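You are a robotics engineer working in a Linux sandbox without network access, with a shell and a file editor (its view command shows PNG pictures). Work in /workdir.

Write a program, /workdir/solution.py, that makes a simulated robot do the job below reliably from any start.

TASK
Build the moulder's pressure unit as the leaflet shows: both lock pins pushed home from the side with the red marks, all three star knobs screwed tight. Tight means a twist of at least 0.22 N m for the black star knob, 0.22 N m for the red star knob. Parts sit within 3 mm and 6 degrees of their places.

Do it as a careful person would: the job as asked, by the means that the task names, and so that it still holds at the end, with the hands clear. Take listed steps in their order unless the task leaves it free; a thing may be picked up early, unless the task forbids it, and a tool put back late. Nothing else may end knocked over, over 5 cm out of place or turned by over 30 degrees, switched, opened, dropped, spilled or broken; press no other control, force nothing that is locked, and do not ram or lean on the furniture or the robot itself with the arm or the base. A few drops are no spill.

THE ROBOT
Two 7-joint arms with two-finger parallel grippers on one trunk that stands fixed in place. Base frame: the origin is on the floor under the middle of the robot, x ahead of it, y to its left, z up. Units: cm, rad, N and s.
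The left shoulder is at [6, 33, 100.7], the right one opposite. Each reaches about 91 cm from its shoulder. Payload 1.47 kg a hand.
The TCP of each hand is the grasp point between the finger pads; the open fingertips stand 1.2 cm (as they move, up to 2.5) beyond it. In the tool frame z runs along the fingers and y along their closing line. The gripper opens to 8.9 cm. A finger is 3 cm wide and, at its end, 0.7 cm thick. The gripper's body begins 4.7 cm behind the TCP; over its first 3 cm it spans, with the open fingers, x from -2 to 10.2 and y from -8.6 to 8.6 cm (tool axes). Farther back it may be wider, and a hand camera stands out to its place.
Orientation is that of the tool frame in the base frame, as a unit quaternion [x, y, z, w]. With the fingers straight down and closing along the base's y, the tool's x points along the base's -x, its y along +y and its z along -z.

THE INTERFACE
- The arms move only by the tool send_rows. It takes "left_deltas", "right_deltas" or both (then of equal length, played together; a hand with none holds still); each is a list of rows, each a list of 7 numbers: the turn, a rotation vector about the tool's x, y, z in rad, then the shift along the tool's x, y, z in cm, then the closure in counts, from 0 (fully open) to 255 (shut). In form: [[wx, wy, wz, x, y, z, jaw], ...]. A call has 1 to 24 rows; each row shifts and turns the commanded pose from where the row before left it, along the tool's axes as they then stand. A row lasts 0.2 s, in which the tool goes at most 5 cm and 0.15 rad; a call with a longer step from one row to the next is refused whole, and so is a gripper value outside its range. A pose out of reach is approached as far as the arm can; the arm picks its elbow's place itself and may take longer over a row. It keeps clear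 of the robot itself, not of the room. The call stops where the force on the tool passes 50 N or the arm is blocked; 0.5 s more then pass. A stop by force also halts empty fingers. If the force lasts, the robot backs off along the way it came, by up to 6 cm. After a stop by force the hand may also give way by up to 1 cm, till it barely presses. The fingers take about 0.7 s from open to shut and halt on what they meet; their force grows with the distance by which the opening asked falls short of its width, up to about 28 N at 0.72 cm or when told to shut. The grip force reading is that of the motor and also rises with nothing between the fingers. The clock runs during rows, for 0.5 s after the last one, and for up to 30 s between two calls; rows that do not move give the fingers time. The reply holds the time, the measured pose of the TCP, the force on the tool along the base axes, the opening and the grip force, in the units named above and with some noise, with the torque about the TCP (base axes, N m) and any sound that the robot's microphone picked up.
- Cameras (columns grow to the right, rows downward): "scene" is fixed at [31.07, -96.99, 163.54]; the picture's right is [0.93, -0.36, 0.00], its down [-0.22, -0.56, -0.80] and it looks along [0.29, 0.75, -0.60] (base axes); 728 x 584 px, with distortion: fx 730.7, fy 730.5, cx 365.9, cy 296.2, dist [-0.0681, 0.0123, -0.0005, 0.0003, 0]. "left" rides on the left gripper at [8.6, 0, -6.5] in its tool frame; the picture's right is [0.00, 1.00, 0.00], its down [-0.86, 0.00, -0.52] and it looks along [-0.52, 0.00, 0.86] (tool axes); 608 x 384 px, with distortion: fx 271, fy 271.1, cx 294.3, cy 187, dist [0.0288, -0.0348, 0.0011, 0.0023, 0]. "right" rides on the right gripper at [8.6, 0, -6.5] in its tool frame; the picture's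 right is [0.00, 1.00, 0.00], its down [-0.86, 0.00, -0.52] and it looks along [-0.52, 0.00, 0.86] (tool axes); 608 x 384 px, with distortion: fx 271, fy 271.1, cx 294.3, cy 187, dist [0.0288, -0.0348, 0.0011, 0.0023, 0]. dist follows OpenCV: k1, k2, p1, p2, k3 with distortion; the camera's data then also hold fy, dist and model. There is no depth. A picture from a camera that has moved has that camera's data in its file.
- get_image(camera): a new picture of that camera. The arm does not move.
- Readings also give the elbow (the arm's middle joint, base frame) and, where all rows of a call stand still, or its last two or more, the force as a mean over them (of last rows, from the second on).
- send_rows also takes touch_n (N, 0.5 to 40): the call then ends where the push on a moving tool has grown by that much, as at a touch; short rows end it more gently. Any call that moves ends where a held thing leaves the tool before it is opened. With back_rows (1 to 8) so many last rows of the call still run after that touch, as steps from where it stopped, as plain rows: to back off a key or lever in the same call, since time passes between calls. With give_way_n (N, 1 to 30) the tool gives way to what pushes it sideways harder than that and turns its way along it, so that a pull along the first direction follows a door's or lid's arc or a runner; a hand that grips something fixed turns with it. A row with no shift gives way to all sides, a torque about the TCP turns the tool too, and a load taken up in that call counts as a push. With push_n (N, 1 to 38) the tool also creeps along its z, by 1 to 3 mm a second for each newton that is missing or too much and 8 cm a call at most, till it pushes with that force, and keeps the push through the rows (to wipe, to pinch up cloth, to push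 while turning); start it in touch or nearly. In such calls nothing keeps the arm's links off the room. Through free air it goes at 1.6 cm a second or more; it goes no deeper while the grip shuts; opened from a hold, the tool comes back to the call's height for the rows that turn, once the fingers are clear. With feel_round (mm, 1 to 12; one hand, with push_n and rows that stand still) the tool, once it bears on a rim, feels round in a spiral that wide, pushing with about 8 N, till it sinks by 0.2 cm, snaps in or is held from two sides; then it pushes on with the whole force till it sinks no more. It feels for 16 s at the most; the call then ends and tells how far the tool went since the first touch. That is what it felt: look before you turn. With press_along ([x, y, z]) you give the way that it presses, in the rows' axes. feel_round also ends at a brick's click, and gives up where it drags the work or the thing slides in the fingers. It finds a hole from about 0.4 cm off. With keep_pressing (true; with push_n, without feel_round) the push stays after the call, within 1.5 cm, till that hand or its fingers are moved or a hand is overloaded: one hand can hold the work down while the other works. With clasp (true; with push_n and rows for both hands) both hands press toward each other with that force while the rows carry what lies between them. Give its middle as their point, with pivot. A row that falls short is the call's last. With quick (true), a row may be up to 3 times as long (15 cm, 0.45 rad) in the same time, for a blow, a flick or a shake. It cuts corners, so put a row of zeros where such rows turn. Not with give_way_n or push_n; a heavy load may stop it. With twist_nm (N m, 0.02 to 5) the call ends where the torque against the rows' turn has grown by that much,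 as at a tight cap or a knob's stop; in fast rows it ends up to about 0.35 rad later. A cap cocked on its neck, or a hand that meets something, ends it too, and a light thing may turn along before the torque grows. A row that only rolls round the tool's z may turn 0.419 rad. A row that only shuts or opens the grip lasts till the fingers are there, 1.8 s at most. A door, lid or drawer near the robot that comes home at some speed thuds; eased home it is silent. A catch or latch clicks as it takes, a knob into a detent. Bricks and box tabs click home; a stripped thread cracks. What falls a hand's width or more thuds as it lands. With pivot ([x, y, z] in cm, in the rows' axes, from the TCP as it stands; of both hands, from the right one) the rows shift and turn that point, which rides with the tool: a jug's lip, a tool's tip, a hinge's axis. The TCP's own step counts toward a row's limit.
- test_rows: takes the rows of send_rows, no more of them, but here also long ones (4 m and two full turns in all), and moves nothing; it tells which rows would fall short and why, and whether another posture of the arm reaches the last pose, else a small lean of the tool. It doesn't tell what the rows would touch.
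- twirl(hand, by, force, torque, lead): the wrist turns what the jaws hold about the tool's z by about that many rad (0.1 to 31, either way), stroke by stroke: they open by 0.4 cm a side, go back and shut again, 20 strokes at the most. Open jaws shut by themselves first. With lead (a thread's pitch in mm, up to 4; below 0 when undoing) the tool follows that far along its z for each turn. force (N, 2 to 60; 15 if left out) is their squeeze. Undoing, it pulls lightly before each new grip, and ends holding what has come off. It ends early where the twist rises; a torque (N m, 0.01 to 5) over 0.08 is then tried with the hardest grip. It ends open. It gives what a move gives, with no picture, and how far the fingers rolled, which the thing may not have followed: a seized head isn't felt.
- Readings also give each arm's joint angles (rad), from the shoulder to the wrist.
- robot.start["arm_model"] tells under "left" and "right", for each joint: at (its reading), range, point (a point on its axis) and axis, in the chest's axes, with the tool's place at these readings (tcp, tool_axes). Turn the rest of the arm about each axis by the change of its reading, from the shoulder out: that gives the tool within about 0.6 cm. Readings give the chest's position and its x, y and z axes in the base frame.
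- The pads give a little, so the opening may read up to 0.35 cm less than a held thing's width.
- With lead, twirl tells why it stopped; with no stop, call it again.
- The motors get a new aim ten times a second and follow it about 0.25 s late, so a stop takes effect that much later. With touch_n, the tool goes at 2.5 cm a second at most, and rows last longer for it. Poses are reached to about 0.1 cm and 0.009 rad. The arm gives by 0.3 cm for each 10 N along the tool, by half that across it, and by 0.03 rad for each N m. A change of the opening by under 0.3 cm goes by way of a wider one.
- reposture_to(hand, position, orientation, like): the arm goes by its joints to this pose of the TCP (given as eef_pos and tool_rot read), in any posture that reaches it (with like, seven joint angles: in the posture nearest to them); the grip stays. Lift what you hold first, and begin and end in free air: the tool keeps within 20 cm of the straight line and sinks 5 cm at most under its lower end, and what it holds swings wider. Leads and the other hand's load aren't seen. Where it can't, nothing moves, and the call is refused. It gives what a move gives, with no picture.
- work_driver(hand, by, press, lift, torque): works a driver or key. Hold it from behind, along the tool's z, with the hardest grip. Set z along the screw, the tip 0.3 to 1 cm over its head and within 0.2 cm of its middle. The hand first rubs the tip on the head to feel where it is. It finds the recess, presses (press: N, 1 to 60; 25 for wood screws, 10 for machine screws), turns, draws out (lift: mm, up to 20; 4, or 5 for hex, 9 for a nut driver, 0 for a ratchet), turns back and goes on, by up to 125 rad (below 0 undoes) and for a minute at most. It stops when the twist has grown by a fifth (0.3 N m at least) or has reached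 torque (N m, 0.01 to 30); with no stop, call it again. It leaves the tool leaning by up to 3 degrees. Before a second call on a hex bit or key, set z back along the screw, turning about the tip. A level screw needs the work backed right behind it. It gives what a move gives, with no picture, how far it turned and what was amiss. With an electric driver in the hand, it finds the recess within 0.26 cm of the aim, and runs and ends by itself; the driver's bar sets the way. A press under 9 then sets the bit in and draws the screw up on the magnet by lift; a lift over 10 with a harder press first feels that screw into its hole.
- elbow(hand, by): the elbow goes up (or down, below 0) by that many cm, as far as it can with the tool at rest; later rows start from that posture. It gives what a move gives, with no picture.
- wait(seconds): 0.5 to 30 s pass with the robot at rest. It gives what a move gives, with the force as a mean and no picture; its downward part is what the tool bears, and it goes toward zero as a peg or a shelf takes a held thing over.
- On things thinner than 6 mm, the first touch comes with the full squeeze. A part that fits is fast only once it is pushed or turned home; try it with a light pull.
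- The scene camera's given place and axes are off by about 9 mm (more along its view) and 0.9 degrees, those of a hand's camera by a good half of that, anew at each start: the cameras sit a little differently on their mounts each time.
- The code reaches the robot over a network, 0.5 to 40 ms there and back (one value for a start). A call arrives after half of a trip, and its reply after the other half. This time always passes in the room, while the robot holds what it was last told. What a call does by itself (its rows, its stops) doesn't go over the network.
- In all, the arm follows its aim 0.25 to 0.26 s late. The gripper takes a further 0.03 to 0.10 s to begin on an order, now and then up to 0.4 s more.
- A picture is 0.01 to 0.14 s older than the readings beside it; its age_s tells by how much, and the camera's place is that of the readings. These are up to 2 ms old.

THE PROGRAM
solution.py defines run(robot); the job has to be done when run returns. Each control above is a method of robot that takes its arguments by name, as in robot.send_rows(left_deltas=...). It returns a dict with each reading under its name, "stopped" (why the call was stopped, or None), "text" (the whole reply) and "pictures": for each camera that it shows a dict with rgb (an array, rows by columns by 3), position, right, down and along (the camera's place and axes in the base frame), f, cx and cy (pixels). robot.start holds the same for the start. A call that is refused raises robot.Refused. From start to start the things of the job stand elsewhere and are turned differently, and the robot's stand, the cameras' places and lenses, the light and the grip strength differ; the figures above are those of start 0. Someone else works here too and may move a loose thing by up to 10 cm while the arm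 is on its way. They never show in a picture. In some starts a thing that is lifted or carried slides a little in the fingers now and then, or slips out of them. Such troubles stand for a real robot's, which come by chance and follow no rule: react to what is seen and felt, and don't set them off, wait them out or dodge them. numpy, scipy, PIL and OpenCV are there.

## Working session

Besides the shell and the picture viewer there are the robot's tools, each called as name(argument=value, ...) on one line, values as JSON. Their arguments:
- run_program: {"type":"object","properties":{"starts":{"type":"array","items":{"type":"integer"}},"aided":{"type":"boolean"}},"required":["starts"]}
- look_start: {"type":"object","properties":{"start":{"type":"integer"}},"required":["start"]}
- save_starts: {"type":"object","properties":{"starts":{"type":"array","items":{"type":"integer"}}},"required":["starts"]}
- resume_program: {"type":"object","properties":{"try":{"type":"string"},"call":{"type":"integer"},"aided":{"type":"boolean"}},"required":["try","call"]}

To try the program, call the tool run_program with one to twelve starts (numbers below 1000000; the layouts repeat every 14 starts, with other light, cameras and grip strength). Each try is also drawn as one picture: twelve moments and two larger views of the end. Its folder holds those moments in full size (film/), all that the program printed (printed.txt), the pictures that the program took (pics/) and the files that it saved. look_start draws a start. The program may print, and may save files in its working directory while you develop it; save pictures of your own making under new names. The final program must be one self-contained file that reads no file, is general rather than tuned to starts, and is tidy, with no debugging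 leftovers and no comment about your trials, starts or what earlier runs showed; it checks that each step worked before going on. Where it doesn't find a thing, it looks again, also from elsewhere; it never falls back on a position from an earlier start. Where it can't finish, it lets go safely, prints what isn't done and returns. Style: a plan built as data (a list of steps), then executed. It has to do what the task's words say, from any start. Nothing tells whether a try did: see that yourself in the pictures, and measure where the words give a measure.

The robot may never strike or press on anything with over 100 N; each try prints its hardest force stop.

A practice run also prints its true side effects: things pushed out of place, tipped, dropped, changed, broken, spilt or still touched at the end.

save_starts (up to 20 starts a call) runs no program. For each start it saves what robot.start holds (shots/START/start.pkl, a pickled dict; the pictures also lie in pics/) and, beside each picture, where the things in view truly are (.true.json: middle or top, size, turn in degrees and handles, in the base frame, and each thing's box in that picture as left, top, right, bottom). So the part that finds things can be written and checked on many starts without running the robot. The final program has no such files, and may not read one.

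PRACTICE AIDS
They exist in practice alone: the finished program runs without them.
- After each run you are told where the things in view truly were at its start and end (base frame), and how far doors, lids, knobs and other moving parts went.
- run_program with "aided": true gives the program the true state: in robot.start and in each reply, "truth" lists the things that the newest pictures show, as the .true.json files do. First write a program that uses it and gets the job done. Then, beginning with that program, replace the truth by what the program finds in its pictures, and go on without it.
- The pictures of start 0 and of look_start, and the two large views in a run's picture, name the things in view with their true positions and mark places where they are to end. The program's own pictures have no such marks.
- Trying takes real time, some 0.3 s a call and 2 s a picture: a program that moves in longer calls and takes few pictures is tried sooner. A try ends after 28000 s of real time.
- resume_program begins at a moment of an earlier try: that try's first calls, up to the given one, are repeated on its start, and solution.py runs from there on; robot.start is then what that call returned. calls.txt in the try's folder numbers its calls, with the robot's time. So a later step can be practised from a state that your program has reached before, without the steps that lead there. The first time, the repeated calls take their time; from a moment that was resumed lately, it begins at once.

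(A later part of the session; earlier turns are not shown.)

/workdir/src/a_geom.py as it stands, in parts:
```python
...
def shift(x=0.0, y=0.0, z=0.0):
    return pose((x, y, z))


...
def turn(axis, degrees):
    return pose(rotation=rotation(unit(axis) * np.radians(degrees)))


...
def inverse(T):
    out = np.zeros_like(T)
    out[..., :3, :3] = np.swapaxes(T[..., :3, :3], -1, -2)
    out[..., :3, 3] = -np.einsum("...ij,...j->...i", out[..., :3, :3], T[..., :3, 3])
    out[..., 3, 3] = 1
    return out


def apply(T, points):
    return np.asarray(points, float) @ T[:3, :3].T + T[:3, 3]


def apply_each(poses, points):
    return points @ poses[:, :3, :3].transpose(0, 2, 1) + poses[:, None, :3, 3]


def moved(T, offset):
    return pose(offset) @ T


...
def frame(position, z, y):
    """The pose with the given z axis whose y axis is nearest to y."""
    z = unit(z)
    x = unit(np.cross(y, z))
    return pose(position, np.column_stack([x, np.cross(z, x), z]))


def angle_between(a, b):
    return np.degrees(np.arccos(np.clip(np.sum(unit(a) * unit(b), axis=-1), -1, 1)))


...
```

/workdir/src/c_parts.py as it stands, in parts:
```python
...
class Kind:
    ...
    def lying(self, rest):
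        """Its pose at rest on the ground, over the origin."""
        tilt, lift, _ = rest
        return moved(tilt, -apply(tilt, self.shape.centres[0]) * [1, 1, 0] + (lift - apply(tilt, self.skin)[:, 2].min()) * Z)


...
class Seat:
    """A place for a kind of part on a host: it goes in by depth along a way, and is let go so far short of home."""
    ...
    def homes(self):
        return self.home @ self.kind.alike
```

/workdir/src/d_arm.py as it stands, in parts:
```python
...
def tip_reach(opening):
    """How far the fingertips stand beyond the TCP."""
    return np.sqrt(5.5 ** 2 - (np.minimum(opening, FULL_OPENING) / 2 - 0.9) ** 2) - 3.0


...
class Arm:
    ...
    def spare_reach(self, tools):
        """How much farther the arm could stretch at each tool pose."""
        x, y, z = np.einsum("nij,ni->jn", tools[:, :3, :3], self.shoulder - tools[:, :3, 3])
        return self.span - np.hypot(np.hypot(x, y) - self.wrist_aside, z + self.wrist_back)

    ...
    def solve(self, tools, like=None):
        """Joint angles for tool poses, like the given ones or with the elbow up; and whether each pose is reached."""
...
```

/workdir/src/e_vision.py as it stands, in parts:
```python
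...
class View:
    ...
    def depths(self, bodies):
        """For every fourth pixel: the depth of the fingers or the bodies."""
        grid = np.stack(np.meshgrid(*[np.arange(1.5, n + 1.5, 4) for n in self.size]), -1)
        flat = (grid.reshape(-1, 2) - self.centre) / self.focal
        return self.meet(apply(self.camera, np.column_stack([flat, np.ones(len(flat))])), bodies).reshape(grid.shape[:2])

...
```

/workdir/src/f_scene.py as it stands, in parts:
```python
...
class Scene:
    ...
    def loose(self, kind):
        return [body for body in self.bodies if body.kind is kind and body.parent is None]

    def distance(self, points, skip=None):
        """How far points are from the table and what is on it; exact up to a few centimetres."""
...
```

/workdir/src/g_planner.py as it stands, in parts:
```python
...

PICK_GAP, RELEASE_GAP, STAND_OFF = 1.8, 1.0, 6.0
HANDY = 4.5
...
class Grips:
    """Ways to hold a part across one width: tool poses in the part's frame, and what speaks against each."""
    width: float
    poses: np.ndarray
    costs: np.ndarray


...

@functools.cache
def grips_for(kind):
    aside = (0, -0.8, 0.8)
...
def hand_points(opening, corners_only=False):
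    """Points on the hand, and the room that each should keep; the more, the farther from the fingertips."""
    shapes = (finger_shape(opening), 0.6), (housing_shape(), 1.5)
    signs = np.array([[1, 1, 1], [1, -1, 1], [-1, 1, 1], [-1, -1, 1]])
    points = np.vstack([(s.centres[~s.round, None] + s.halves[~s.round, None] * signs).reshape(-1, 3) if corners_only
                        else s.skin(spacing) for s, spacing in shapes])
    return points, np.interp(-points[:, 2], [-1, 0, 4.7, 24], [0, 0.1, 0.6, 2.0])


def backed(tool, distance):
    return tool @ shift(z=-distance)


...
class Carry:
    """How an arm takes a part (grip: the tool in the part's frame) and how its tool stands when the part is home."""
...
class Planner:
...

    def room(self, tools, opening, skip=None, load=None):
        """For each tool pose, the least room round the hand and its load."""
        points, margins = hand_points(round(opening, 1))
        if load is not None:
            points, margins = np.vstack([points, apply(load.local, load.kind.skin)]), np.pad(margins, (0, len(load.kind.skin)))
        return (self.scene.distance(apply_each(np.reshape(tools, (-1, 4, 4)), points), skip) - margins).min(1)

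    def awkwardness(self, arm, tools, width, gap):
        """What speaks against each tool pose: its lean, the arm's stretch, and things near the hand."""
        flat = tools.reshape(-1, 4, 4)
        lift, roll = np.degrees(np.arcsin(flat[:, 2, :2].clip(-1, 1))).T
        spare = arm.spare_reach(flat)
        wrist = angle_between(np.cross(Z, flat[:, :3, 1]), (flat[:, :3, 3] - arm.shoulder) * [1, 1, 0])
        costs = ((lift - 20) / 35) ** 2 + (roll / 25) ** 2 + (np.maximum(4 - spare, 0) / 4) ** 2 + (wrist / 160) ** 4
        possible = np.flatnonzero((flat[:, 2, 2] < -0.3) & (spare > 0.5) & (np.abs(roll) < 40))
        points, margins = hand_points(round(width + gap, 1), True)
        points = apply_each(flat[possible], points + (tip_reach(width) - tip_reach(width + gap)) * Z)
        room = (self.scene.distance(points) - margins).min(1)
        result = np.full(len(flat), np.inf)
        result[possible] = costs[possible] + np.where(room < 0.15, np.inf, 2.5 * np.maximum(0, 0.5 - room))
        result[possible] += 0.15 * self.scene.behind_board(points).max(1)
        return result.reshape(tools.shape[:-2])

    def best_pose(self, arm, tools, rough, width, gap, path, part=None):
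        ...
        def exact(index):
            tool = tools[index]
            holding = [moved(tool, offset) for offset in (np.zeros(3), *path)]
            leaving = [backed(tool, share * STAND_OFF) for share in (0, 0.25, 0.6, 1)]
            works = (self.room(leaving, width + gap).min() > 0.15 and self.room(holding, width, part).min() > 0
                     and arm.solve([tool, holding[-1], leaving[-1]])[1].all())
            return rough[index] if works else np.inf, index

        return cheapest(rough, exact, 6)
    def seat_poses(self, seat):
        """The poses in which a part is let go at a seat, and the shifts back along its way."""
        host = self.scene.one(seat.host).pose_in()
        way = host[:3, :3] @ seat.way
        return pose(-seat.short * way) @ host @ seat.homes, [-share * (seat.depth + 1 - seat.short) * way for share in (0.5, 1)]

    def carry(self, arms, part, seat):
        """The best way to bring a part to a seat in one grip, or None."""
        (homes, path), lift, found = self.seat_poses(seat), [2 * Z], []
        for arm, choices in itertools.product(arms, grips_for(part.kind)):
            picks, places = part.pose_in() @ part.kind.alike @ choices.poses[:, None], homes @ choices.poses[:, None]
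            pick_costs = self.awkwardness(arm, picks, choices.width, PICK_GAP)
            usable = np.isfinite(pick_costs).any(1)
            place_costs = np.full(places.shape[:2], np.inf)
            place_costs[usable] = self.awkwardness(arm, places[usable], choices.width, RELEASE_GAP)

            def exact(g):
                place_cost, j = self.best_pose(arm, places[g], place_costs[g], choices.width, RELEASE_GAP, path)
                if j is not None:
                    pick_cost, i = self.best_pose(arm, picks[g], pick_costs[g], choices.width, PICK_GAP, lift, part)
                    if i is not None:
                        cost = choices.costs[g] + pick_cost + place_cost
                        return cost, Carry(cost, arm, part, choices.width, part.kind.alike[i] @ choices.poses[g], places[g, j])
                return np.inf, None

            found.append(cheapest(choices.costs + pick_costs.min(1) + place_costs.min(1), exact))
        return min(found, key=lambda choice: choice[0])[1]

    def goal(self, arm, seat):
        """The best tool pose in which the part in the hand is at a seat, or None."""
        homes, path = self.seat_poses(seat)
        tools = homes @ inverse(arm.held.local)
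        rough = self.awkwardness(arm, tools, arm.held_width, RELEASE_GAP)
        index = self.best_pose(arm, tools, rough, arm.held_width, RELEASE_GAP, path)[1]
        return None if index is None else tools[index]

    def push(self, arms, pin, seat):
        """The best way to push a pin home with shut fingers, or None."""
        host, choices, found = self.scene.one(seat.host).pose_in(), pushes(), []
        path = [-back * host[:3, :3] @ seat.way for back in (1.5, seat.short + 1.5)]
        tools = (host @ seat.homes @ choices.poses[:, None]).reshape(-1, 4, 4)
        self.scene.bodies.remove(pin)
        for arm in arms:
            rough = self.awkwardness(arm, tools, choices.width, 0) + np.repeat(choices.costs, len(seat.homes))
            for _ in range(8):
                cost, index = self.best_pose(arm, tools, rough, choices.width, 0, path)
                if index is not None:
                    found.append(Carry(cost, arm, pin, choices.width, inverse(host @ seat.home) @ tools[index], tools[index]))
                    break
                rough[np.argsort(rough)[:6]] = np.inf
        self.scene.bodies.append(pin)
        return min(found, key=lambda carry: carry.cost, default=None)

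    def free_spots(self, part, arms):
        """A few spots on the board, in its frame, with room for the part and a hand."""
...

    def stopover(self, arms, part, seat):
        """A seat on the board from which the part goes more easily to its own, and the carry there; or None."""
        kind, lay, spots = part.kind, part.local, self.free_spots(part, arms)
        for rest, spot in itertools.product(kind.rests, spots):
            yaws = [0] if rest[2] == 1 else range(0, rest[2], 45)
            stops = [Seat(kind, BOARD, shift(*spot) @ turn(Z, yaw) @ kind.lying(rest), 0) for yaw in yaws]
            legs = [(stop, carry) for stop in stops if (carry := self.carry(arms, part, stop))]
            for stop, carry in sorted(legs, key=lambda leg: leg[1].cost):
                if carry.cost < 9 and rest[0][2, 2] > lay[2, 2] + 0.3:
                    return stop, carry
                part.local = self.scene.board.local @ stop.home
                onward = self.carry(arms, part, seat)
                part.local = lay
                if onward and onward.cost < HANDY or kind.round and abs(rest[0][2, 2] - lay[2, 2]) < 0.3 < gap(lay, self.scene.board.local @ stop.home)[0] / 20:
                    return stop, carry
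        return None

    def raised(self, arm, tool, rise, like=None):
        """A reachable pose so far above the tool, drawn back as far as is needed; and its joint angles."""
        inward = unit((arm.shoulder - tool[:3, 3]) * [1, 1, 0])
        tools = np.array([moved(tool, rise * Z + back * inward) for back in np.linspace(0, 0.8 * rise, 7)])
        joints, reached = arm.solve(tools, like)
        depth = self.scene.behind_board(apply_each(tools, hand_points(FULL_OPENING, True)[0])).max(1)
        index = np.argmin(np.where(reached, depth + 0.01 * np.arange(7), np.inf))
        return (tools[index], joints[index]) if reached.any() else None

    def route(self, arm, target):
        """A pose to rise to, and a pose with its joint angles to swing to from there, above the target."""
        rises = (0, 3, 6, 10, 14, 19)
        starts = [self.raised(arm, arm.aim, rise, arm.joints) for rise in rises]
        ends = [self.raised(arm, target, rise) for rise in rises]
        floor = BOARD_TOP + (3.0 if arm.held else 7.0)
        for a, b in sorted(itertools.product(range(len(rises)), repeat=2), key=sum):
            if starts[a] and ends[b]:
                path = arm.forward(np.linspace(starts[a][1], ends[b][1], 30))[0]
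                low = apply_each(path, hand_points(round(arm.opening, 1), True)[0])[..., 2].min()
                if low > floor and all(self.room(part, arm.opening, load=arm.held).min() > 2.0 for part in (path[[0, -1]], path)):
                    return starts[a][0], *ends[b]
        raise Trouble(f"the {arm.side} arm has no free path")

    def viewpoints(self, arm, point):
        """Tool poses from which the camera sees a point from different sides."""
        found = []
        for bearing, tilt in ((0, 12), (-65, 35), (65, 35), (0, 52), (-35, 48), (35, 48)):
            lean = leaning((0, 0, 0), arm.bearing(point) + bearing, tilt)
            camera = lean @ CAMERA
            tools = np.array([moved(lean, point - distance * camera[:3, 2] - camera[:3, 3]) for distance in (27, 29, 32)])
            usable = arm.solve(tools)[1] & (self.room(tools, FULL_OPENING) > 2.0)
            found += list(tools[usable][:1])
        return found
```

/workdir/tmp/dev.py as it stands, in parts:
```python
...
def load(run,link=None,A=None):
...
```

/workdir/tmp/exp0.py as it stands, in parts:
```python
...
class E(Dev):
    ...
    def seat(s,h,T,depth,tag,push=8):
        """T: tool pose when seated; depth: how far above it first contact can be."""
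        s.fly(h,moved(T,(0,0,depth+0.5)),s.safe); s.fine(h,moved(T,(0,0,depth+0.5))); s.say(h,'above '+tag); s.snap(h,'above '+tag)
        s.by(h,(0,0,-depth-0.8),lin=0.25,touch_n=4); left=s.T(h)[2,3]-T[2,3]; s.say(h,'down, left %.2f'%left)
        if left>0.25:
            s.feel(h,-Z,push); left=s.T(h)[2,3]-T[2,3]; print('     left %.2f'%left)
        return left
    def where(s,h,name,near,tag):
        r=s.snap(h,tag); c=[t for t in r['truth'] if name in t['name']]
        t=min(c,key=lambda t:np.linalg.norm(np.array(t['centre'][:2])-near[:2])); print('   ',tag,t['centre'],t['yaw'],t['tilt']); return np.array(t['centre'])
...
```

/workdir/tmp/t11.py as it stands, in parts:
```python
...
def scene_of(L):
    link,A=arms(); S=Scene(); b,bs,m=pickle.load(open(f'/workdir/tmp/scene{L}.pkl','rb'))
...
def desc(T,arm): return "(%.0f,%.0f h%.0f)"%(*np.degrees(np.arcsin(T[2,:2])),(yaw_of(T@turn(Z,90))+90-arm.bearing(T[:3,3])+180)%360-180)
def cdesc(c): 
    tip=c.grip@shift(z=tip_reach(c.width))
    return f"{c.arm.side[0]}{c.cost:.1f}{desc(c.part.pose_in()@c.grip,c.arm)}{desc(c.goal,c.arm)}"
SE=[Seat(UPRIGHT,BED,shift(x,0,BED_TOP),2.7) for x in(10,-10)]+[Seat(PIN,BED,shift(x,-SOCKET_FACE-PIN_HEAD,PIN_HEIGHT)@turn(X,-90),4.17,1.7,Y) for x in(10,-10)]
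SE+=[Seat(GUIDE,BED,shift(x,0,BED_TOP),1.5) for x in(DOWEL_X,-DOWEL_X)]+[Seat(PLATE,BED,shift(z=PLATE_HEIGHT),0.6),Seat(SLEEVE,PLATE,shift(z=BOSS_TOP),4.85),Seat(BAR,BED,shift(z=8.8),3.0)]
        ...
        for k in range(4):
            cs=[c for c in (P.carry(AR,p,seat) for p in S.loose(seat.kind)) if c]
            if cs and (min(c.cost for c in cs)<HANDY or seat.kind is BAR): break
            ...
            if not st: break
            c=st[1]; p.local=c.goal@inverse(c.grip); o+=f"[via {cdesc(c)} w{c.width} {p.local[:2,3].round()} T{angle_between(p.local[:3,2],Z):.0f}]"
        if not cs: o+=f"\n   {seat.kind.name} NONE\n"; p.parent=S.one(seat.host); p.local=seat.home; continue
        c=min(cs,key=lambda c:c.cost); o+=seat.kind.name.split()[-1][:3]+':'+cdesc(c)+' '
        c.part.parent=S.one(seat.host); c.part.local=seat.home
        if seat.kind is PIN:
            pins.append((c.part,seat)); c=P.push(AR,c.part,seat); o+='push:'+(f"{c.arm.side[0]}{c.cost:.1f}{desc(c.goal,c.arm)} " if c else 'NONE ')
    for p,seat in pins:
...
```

```bash
cd /workdir && python - <<'EOF'
p='src/g_planner.py'; s=open(p).read()
i=s.index('PICK_GAP, RELEASE_GAP'); j=s.index('@functools.cache\ndef pushes')
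s=s[:i]+'''RELEASE_GAP, STAND_OFF = 1.0, 6.0
HANDY = 4.0


@dataclass
class Grips:
    """Ways to hold a part across one width: tool poses in the part's frame, and what speaks against each.
    The fingers come to the part opened by gap."""
    width: float
    poses: np.ndarray
    costs: np.ndarray
    gap: float = 1.8


def grips(width, closing, centres, depths, alongs=(0,), rolls=(0,), spins=(0,), cost=0.0):
    """All leans of the fingers round some points of a part; deep, centred and square grips cost least."""
    poses, costs = [], []
    for spin, centre, roll, tilt, depth, along in itertools.product(spins, centres, rolls, range(-180, 180, 10), depths, alongs):
        lean = turn(Z, spin) @ frame(centre, -Z, closing) @ turn(X, roll) @ turn(Y, tilt)
        poses.append(lean @ shift(along, 0, depth - tip_reach(width)))
        costs.append(cost + 0.5 * (1 - depth / depths[0]) + 0.4 * along ** 2 + abs(roll) / 15 + 0.1 * np.hypot(*centre[:2]))
    return Grips(width, np.array(poses), np.array(costs))


def bar_grips():
    """The bar lies at the edge of reach, so the fingers may be rolled round it and bite with their corners."""
    poses, costs = [], []
    for x, roll, tilt, bite in itertools.product((0, -2, 2, -4, 4), range(-21, 22, 3), range(-50, 51, 10), (1.4, 1.0, 0.8, 0.6, 0.45)):
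        sink = (bite - 0.5 + 1.65 * abs(np.sin(np.radians(roll)))) / np.cos(np.radians(roll)) - 1.5 * abs(np.sin(np.radians(tilt)))
        lean = frame((x, 0, 0.5), -Z, Y) @ turn(X, roll) @ shift(np.clip(tilt / 25, -1, 1), 0, sink) @ turn(Y, tilt)
        poses.append(lean @ shift(z=-tip_reach(3.3)))
        costs.append(0.8 / bite - 0.6 + abs(roll) / 30 + 0.04 * x ** 2)
    return Grips(3.3, np.array(poses), np.array(costs), 1.1)


@functools.cache
def grips_for(kind):
    aside = (0, -0.7, 0.7, -1.1, 1.1)
    if kind is UPRIGHT:
        return [grips(width, closing, [(0, 0, 6.0)], (1.3, 0.6), aside[:3]) for width, closing in ((1.8, X), (2.6, Y))]
    if kind is PIN:
        return [grips(1.4, Y, [(0, 0, 0.6)], (0.9, 0.6, 0.35), aside)]
    if kind is GUIDE:
        return [grips(1.6, X, [(0, y, 1.6) for y in (0, -2, 2, -3, 3, -4, 4)], (1.2, 0.7, 0.3), rolls=(0, -10, 10))]
    if kind is PLATE:
        return [grips(2.37, Y, [(0, 0, 3.0)], (0.9, 0.5, 0.2), aside[:3], spins=range(0, 180, 15))]
    if kind is SLEEVE:
        return [grips(1.8, Y, [(0, 0, 1.5)], (1.0, 0.6, 0.3), aside)]
    if kind is BAR:
        return [bar_grips()]
    if kind is WASHER:
        return [grips(2.6, Y, [(0, 0, 0.25)], (0.6, 0.35, 0.15, 0.03), aside)]
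    return [grips(4.15, Y, [(0, 0, 2.0)], (1.2, 0.7, 0.4), (0, -0.5, 0.5)),
            grips(2.0, Y, [(0, 0, 0.6)], (0.7, 0.4), aside[1:], cost=0.5)]


'''+s[j:]
s=s.replace("picks, choices.width, PICK_GAP)","picks, choices.width, choices.gap)").replace("choices.width, PICK_GAP, lift","choices.width, choices.gap, lift")
s=s.replace("    width: float\n    grip: np.ndarray","    grips: Grips\n    grip: np.ndarray")
s=s.replace("Carry(cost, arm, part, choices.width,","Carry(cost, arm, part, choices,").replace("Carry(cost, arm, pin, choices.width,","Carry(cost, arm, pin, choices,")
i=s.index('    def stopover('); j=s.index('    def raised(')
s=s[:i]+'''    def stopover(self, arms, part, seat):
        """A seat on the board from which the part goes to its own more handily, and the carry there. Failing that,
        one where it lies more upright or within better reach; or None."""
        kind, lay, spots, fallback = part.kind, part.local, self.free_spots(part, arms), None
        for rest, spot in itertools.product(kind.rests, spots):
            stops = [Seat(kind, BOARD, shift(*spot) @ turn(Z, yaw) @ kind.lying(rest), 0) for yaw in range(0, rest[2], 45)]
            legs = [(stop, carry) for stop in stops if (carry := self.carry(arms, part, stop))]
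            for stop, carry in sorted(legs, key=lambda leg: leg[1].cost):
                part.local = self.scene.board.local @ stop.home
                onward = self.carry(arms, part, seat)
                part.local = lay
                if onward and onward.cost < HANDY:
                    return stop, carry
                fallback = fallback or (stop, carry)
            if fallback and rest[0][2, 2] < lay[2, 2] + 0.3 and spot is spots[-1]:
                break
        return fallback

'''+s[j:]
open(p,'w').write(s)
p='tmp/t11.py'; s=open(p).read()
s=s.replace("    tip=c.grip@shift(z=tip_reach(c.width))\n","    x=''\n    if c.part.kind is BAR:\n        g=np.argmin([min(np.abs(a@p-c.grip).max() for a in BAR.alike) for p in c.grips.poses]); x=str(list(itertools.product((0,-2,2,-4,4),range(-21,22,3),range(-50,51,10),(1.4,1.0,0.8,0.6,0.45)))[g])\n")
s=s.replace('{desc(c.goal,c.arm)}"\nSE','{desc(c.goal,c.arm)}{x}"\nSE')
s=s.replace('c=st[1]; p.local=c.goal@inverse(c.grip); o+=f"[via {cdesc(c)} w{c.width} ','c=st[1]; o+=f"[via {cdesc(c)} "; p.local=c.goal@inverse(c.grip); o+=f"w{c.grips.width} ')
s=s.replace("o+=seat.kind.name.split()[-1][:3]+':'+cdesc(c)+' '","o+=(seat.kind.name.split()[-1][:3]+':'+cdesc(c)+' ')*(c.cost>1.7 or seat.kind is BAR)")
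s=s.replace("o+='push:'+(f\"{c.arm.side[0]}{c.cost:.1f}{desc(c.goal,c.arm)} \" if c else 'NONE ')","o+='' if c else 'push NONE '")
open(p,'w').write(s)
EOF
export OMP_NUM_THREADS=1 OPENBLAS_NUM_THREADS=1; (python tmp/t11.py '[0,1,3,4,5,6,12]' > tmp/o1 2>&1 & python tmp/t11.py '[2,7,8,9,10,11,13]' > tmp/o2 2>&1; wait); cat tmp/o1 tmp/o2
```

```text
Traceback (most recent call last):
  File "/workdir/tmp/t11.py", line 26, in <module>
    c=min(cs,key=lambda c:c.cost); o+=(seat.kind.name.split()[-1][:3]+':'+cdesc(c)+' ')*(c.cost>1.7 or seat.kind is BAR)
                                      ~~~~~~~~~~~~~~~~~~~~~~~~~~~~~~~~~~~~~~~~~~~~~~~~~^^~~~~~~~~~~~~~~~~~~~~~~~~~~~~~~~
TypeError: can't multiply sequence by non-int of type 'numpy.bool'
Traceback (most recent call last):
  File "/workdir/tmp/t11.py", line 26, in <module>
    c=min(cs,key=lambda c:c.cost); o+=(seat.kind.name.split()[-1][:3]+':'+cdesc(c)+' ')*(c.cost>1.7 or seat.kind is BAR)
                                      ~~~~~~~~~~~~~~~~~~~~~~~~~~~~~~~~~~~~~~~~~~~~~~~~~^^~~~~~~~~~~~~~~~~~~~~~~~~~~~~~~~
TypeError: can't multiply sequence by non-int of type 'numpy.bool'
```

```bash
cd /workdir && sed -i 's/\*(c.cost>1.7 or seat.kind is BAR)/*int(c.cost>1.7 or seat.kind is BAR)/' tmp/t11.py; export OMP_NUM_THREADS=1 OPENBLAS_NUM_THREADS=1; (python tmp/t11.py '[0,1,3,4,5,6,12]' > tmp/o1 2>&1 & python tmp/t11.py '[2,7,8,9,10,11,13]' > tmp/o2 2>&1; wait); cat tmp/o1 tmp/o2
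```

```text
L0 pin:l2.8(1,-15 h-134)(0,-0 h7) pin:r2.9(1,0 h174)(-0,-15 h-32) bar:l2.7(19,-13 h-73)(20,-12 h-74)(0, 12, 20, 0.6) push NONE  26s
L1 bar:l3.6(29,-15 h-71)(29,-15 h-66)(2, 15, 30, 0.6)  24s
L3 pin:l1.8(39,-0 h49)(40,0 h-67) [via r1.2(9,-0 h-1)(4,0 h-16) w1.4 [ 65. -15.] T96]pin:l3.1(34,0 h39)(38,-15 h-73) [via r1.0(20,0 h-6)(20,0 h-16) w1.8 [ 64. -15.] T90][via r0.9(10,0 h-16)(10,0 h-16) w1.8 [ 64. -15.] T90][via r0.9(10,0 h-16)(10,0 h-16) w1.8 [ 64. -15.] T90][via r0.9(10,0 h-16)(10,0 h-16) w1.8 [ 64. -15.] T90]sle:l4.5(60,0 h40)(-30,0 h-95) 
   bridge bar NONE
 205s
L4 bar:l2.8(19,-13 h-74)(20,-12 h-64)(2, 12, 20, 0.6)  23s
L5 pin:l3.3(0,-15 h-134)(-0,-15 h-65) 
   bridge bar NONE
was:r1.8(40,0 h33)(40,0 h3) push NONE  15s
L6 bar:l2.4(20,-12 h-76)(20,-12 h-82)(0, 12, 20, 0.6) was:l1.8(40,-0 h-3)(40,0 h-2)  20s
L12 
   bridge bar NONE
was:r1.7(40,-0 h-17)(40,0 h4)  18s
L2 bar:l3.3(29,-12 h-72)(29,-12 h-43)(4, 12, 30, 0.6)  28s
L7 bar:l3.0(29,-13 h-69)(29,-12 h-64)(2, 12, 30, 0.6) [via r6.4(60,-0 h4)(-30,0 h-94) w2.0 [ 67. -27.] T90]kno:r3.5(-20,0 h83)(70,0 h7)  34s
L8 bar:l2.6(20,-13 h-72)(20,-12 h-68)(0, 12, 20, 0.6) [via r6.2(69,0 h56)(-19,15 h113) w2.0 [ 64. -12.] T90]kno:r3.4(-20,0 h-64)(70,0 h-21)  65s
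L9 bar:l2.8(19,-13 h-74)(20,-12 h-70)(2, 12, 20, 0.6)  23s
L10 
   bridge bar NONE
was:r1.8(40,0 h25)(40,0 h4)  34s
L11 pin:l1.8(40,-0 h50)(40,0 h-73) gui:l2.2(10,-11 h-93)(10,-10 h-72) bar:l2.7(19,-14 h-74)(20,-12 h25)(2, 12, 20, 0.6)  18s
L13 bar:l3.4(29,-12 h-72)(29,-12 h-68)(4, 12, 30, 0.6)  23s
```

```bash
cd /workdir && cat > tmp/t12.py <<'EOF'
__name__='x'
exec(open('/workdir/tmp/t11.py').read())
PAR=list(itertools.product((0,-2,2,-4,4),range(-21,22,3),range(-50,51,10),(1.4,1.0,0.8,0.6,0.45)))
for L in eval(sys.argv[1]):
    A,S=scene_of(L); P=Planner(S)
    for seat in SE[:8]:
        p=S.loose(seat.kind)[0]; p.parent=S.one(seat.host); p.local=seat.home
    bar=S.one(BAR); G=grips_for(BAR)[0]; homes,path=P.seat_poses(SE[8]); print('L',L,'bed',S.one(BED).local[:2,3],'bar',bar.local[:2,3])
    for arm in A.values():
        picks=bar.local@BAR.alike@G.poses[:,None]; places=homes@G.poses[:,None]
        a=P.awkwardness(arm,picks,3.3,G.gap); b=P.awkwardness(arm,places,3.3,1.0); reach=arm.spare_reach(picks.reshape(-1,4,4)).reshape(a.shape)>0.5
        tot=G.costs+a.min(1)+b.min(1); print(arm.side,reach.any(1).sum(),np.isfinite(a).any(1).sum(),np.isfinite(b).any(1).sum(),np.isfinite(tot).sum())
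        for g in np.argsort(G.costs+a.min(1))[:4]:
            if np.isfinite(a[g].min()):
                T=picks[g,a[g].argmin()]; pts,m=hand_points(4.4); w=apply(T,pts); d=S.distance(w)-m
                print('   ',PAR[g],'%.1f %.1f'%(a[g].min(),b[g].min()),'room %.2f'%d.min(),pts[d.argmin()],w[d.argmin()],P.room([backed(T,s) for s in(1.5,3.6,6)],4.4),P.room([T,moved(T,2*Z)],3.3,bar))
EOF
export OMP_NUM_THREADS=1 OPENBLAS_NUM_THREADS=1; python tmp/t12.py '[3,5,10,12]'
```

```text
L 3 bed [66.52  7.2 ] bar [81.52  4.53]
left 564 0 4011 0
right 44 0 3618 0
L 5 bed [65.5  13.78] bar [81.52  9.47]
left 946 4 4011 4
    (-4, 15, 20, 0.6) 1.9 0.4 room -0.30 [ -5.7   1.9 -12.2] [76.47 15.04 87.34] [-0.16  0.42  1.71] [-0.3   0.63]
    (-4, 15, 20, 0.45) 1.5 0.4 room -0.23 [ -5.7   1.9 -12.2] [76.42 15.04 87.49] [-0.07  0.54  1.85] [-0.23  0.63]
    (4, -15, -20, 0.6) 3.4 1.6 room -0.89 [ 6.5  -3.   -8.67] [76.39 14.58 83.59] [-0.83 -0.69 -0.5 ] [-0.89 -0.76]
    (4, -15, -20, 0.45) 3.0 1.6 room -0.93 [ 6.5  -3.   -8.67] [76.34 14.58 83.74] [-0.84 -0.73 -0.53] [-0.93 -0.76]
right 0 0 3024 0
L 10 bed [70.5  10.92] bar [81.47 14.51]
left 1220 26 4009 26
    (2, 12, 20, 0.8) 1.4 0.3 room -0.53 [-1.8   7.39 -8.25] [72.29 21.09 84.  ] [-0.44 -0.21 -0.01] [-0.22  0.35]
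    (2, 12, 30, 0.8) 1.6 0.3 room -0.56 [-0.77  7.39 -8.25] [72.35 21.56 83.69] [-0.47 -0.23  0.1 ] [-0.29  0.26]
    (2, 12, 30, 0.6) 1.3 0.3 room -0.58 [-0.77  7.39 -8.25] [72.31 21.56 83.89] [-0.43 -0.24  0.23] [-0.23  0.28]
    (2, 12, 10, 0.6) 1.3 0.4 room -0.27 [-1.8   7.39 -7.67] [72.25 19.67 84.17] [-0.21  0.01  0.42] [-0.06  0.61]
right 0 0 1796 0
L 12 bed [69.82  9.8 ] bar [81.52  9.52]
left 910 6 4011 6
    (4, 12, 40, 0.8) 1.9 0.6 room -0.16 [-0.26  4.98 -3.18] [75.69 16.34 79.78] [0.15 0.31 0.65] [-0.13  0.9 ]
    (4, 15, 40, 0.6) 1.7 0.7 room -0.39 [-0.26  4.98 -3.18] [75.5  16.34 79.57] [-0.34 -0.21  0.1 ] [-0.33  0.49]
    (4, 12, 40, 0.6) 1.9 0.6 room -0.09 [-0.77  4.98 -3.18] [75.72 16.73 79.65] [0.18 0.33 0.63] [0.06 0.92]
    (4, 12, 40, 0.45) 1.8 0.6 room -0.10 [-0.26  4.98 -2.6 ] [75.71 15.96 79.69] [0.19 0.32 0.61] [0.15 0.92]
right 0 0 2144 0
```

```bash
cd /workdir && cat > tmp/t12.py <<'EOF'
__name__='x'
exec(open('/workdir/tmp/t11.py').read())
PAR=list(itertools.product((0,-2,2,-4,4),range(-21,22,3),range(-50,51,10),(1.4,1.0,0.8,0.6,0.45)))
for L in eval(sys.argv[1]):
  for n in (0,8):
    A,S=scene_of(L); P=Planner(S)
    for seat in SE[:n]:
        p=S.loose(seat.kind)[0]; p.parent=S.one(seat.host); p.local=seat.home
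    bar=S.one(BAR); G=grips_for(BAR)[0]; print('L',L,'built',n)
    for arm in A.values():
        picks=(bar.local@BAR.alike@G.poses[:,None]).reshape(-1,4,4); ok=np.flatnonzero((arm.spare_reach(picks)>0.3)&(picks[:,2,0]>0))
        if not len(ok): continue
        for gap_ in (1.1,0.6):
            pts,m=hand_points(round(3.3+gap_,1)); d=np.array([ (S.distance(apply(picks[k],pts))-0.3*m).min() for k in ok])
            good=ok[d>0.12]; good=good[np.argsort(G.costs[good//2])][:4]
            print('  ',arm.side,gap_,'best room %.2f'%d.max(),PAR[ok[d.argmax()]//2],[PAR[k//2] for k in good])
EOF
export OMP_NUM_THREADS=1 OPENBLAS_NUM_THREADS=1; python tmp/t12.py '[3,5,10,12]'
```

```text
L 3 built 0
   left 1.1 best room -0.03 (-4, 18, 30, 0.45) []
   left 0.6 best room 0.18 (-2, 18, 20, 0.45) [(-2, 18, 20, 0.45)]
   right 1.1 best room -0.03 (4, -18, 30, 0.45) []
   right 0.6 best room 0.19 (4, -18, 30, 0.45) [(4, -18, 30, 0.45), (4, -18, 40, 0.45)]
L 3 built 8
   left 1.1 best room -0.18 (-2, 21, 10, 0.45) []
   left 0.6 best room -0.18 (-2, 21, 10, 0.45) []
   right 1.1 best room -0.03 (4, -18, 30, 0.45) []
   right 0.6 best room 0.18 (4, -18, 40, 0.45) [(4, -18, 40, 0.45)]
L 5 built 0
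   left 1.1 best room 0.43 (-4, 15, 20, 0.45) [(0, 12, 20, 0.8), (0, 12, 30, 0.8), (-2, 12, 30, 0.8), (0, 12, 20, 0.6)]
   left 0.6 best room 0.32 (2, 15, 0, 0.45) [(0, 12, 20, 1.0), (0, 12, 20, 0.8), (0, 12, 30, 0.8), (-2, 12, 30, 0.8)]
L 5 built 8
   left 1.1 best room 0.43 (-4, 15, 20, 0.45) [(-2, 15, 10, 0.6), (-2, 15, 10, 0.45), (-4, 15, 20, 0.6), (-2, -18, 10, 0.45)]
   left 0.6 best room 0.27 (-4, 15, 20, 0.45) [(-2, 15, 10, 0.6), (-2, 15, 10, 0.45), (-4, 15, 20, 0.6), (-2, -18, 10, 0.45)]
L 10 built 0
   left 1.1 best room 0.43 (-4, 12, 20, 0.45) [(0, 12, 10, 1.0), (2, 9, 30, 1.0), (2, 9, 20, 1.0), (-2, 12, 10, 1.0)]
   left 0.6 best room 0.32 (0, 15, 0, 0.45) [(0, 12, 10, 1.0), (2, 9, 20, 1.0), (2, 9, 30, 1.0), (-2, 12, 10, 1.0)]
L 10 built 8
   left 1.1 best room 0.23 (-2, 12, 10, 0.45) [(2, 9, 20, 1.0), (4, 9, 20, 1.0), (4, 9, 30, 1.0), (2, 9, 20, 0.6)]
   left 0.6 best room 0.28 (4, 9, 30, 0.45) [(2, 9, 20, 1.0), (2, 9, 30, 1.0), (2, 9, 30, 0.8), (2, 9, 20, 0.8)]
L 12 built 0
   left 1.1 best room 0.52 (4, 12, 10, 0.6) [(0, 12, 20, 1.0), (0, 12, 20, 0.8), (0, 12, 40, 0.8), (0, 12, 30, 0.8)]
   left 0.6 best room 0.32 (2, 15, 0, 0.45) [(0, 12, 20, 1.0), (0, 12, 30, 1.0), (2, 12, 30, 1.0), (2, 12, 20, 1.0)]
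L 12 built 8
   left 1.1 best room 0.25 (4, 12, 10, 0.45) [(0, 12, 20, 1.0), (0, 12, 20, 0.8), (2, 12, 20, 0.8), (0, 12, 20, 0.6)]
   left 0.6 best room 0.28 (4, 12, 30, 0.45) [(0, 12, 20, 1.0), (2, 12, 20, 1.0), (0, 12, 20, 0.8), (2, 12, 20, 0.8)]
```

```bash
cd /workdir && python - <<'EOF'
p='src/g_planner.py'; s=open(p).read()
s=s.replace("np.interp(-points[:, 2], [-1, 0, 4.7, 24], [0, 0.1, 0.6, 2.0])","np.interp(-points[:, 2], [-1, 0, 4.7, 12, 24], [0.45, 0.5, 0.9, 1.3, 3.0])")
s=s.replace("HANDY = 4.0","HANDY, LEAST_ROOM = 4.0, 0.35")
i=s.index('    def room('); j=s.index('    def awkwardness')
s=s[:i]+'''    def room(self, tools, opening, skip=None, load=None, extra=0.0):
        """The least room round the hand and its load at the tool poses, as a share of what they should keep."""
        points, wanted = hand_points(round(opening, 1))
        if load is not None:
            points = np.vstack([points, apply(load.local, load.kind.skin)])
            wanted = np.pad(wanted, (0, len(load.kind.skin)), constant_values=0.1)
        return (self.scene.distance(apply_each(np.reshape(tools, (-1, 4, 4)), points), skip) / (wanted + extra)).min()

'''+s[j:]
s=s.replace('''        points, margins = hand_points(round(width + gap, 1), True)''','''        points, wanted = hand_points(round(width + gap, 1), True)''')
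s=s.replace('''        room = (self.scene.distance(points) - margins).min(1)
''','''        room = (self.scene.distance(points) / wanted).min(1)
''')
s=s.replace("np.where(room < 0.15, np.inf, 2.5 * np.maximum(0, 0.5 - room))","np.where(room < LEAST_ROOM, np.inf, np.maximum(0, 1 - room))")
s=s.replace('''            works = (self.room(leaving, width + gap).min() > 0.15 and self.room(holding, width, part).min() > 0
                     and arm.solve([tool, holding[-1], leaving[-1]])[1].all())
            return rough[index] if works else np.inf, index
''','''            room = self.room(leaving, width + gap)
            works = room > LEAST_ROOM and self.room(holding, width, part) > 0 and arm.solve([tool, holding[-1], leaving[-1]])[1].all()
            return rough[index] + 0.6 * max(0, 0.9 - room) if works else np.inf, index
''')
s=s.replace("all(self.room(part, arm.opening, load=arm.held).min() > 2.0 for part in (path[[0, -1]], path))","all(self.room(part, arm.opening, load=arm.held, extra=1.8) > 1 for part in (path[[0, -1]], path))")
s=s.replace('''            usable = arm.solve(tools)[1] & (self.room(tools, FULL_OPENING) > 2.0)
            found += list(tools[usable][:1])''','''            found += [tool for tool in tools[arm.solve(tools)[1]] if self.room(tool, FULL_OPENING, extra=2.0) > 1][:1]''')
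i=s.index('    def stopover('); j=s.index('    def raised(')
s=s[:i]+'''    def stopovers(self, arms, part):
        """Seats on the board to which the part can be carried, with the carries; the handiest rests first."""
        for rest, spot in itertools.product(part.kind.rests, self.free_spots(part, arms)):
            stops = [Seat(part.kind, BOARD, shift(*spot) @ turn(Z, yaw) @ part.kind.lying(rest), 0) for yaw in range(0, rest[2], 45)]
            legs = [(stop, carry) for stop in stops if (carry := self.carry(arms, part, stop))]
            yield from sorted(legs, key=lambda leg: leg[1].cost)

    def next_leg(self, arms, parts, seat):
        """The seat to which one of the parts goes next, its own or a stopover, and the carry; or None."""
        direct = min(filter(None, (self.carry(arms, part, seat) for part in parts)), key=lambda carry: carry.cost, default=None)
        if direct and direct.cost < HANDY or seat.kind is BAR:
            return direct and (seat, direct)
        part = direct.part if direct else parts[0]
        lay, legs = part.local, [(direct.cost - 1.5, (seat, direct))] if direct else []
        for stop, carry in itertools.islice(self.stopovers(arms, part), 16):
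            part.local = self.scene.board.local @ stop.home
            onward = self.carry(arms, part, seat)
            part.local = lay
            legs.append((onward.cost if onward else np.inf, (stop, carry)))
            if legs[-1][0] < HANDY - 1:
                break
        return min(legs, key=lambda leg: leg[0])[1] if legs else None

'''+s[j:]
open(p,'w').write(s)
p='tmp/t11.py'; s=open(p).read()
i=s.index("            cs=[c for c"); j=s.index("        if not cs:")
s=s[:i]+'''            st=P.next_leg(AR,S.loose(seat.kind),seat); cs=[st[1]] if st and st[0] is seat else []
            if cs or not st: break
            c=st[1]; p=c.part; o+=f"[via {cdesc(c)} "; p.local=c.goal@inverse(c.grip); o+=f"w{c.grips.width} {p.local[:2,3].round()} T{angle_between(p.local[:3,2],Z):.0f}]"
'''+s[j:]
open(p,'w').write(s)
EOF
export OMP_NUM_THREADS=1 OPENBLAS_NUM_THREADS=1; (python tmp/t11.py '[0,1,3,5,12]' > tmp/o1 2>&1 & python tmp/t11.py '[2,6,7,8,10,11]' > tmp/o2 2>&1; wait); cat tmp/o1 tmp/o2
```

```text
L0 pin:l2.7(1,-15 h-134)(0,-0 h7) pin:r2.5(11,0 h174)(10,-0 h-32) bar:l2.6(19,-13 h-73)(20,-12 h-74)(0, 12, 20, 0.6)  33s
L1 bar:l3.5(29,-15 h-71)(29,-15 h-66)(2, 15, 30, 0.45)  29s
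L3 pin:l4.1(47,15 h52)(50,0 h-73) [via r5.2(70,0 h-7)(-20,0 h57) w1.8 [ 66. -15.] T180]
   bridge bar NONE

   washer NONE
[via r0.1(20,0 h7)(20,0 h5) w4.15 [62. -7.] T0] 80s
L5 pin:l3.1(0,-15 h-134)(-0,-15 h-65) bar:l4.1(19,-16 h-70)(19,-15 h24)(-4, 15, 20, 0.6) was:r1.7(40,0 h33)(40,0 h3)  22s
L12 bar:l3.0(20,-12 h-74)(20,-12 h-73)(2, 12, 20, 0.8)  31s
L2 bar:l3.2(29,-12 h-72)(29,-12 h-43)(4, 12, 30, 0.6)  33s
L6 bar:l2.2(20,-12 h-76)(20,-12 h-82)(0, 12, 20, 0.6) was:l1.7(40,-0 h-3)(40,0 h-2)  35s
L7 bar:l2.9(29,-13 h-69)(29,-12 h-64)(2, 12, 30, 0.6) [via r6.7(60,-0 h4)(-30,0 h125) w2.0 [ 66. -23.] T90]kno:r3.4(-20,0 h-52)(70,0 h7)  66s
L8 bar:l2.5(20,-13 h-72)(20,-12 h-68)(0, 12, 20, 0.6) [via r5.1(69,0 h56)(-20,0 h121) w2.0 [ 66. -20.] T90]kno:r3.4(-20,0 h-56)(70,0 h-21)  148s
L10 bar:l3.6(20,-9 h-79)(20,-9 h-76)(4, 9, 20, 0.6) was:r1.7(40,0 h25)(40,0 h4)  46s
L11 gui:l2.1(10,-11 h-92)(10,-10 h-71) bar:l2.6(19,-14 h-74)(20,-12 h25)(2, 12, 20, 0.6)  28s
```

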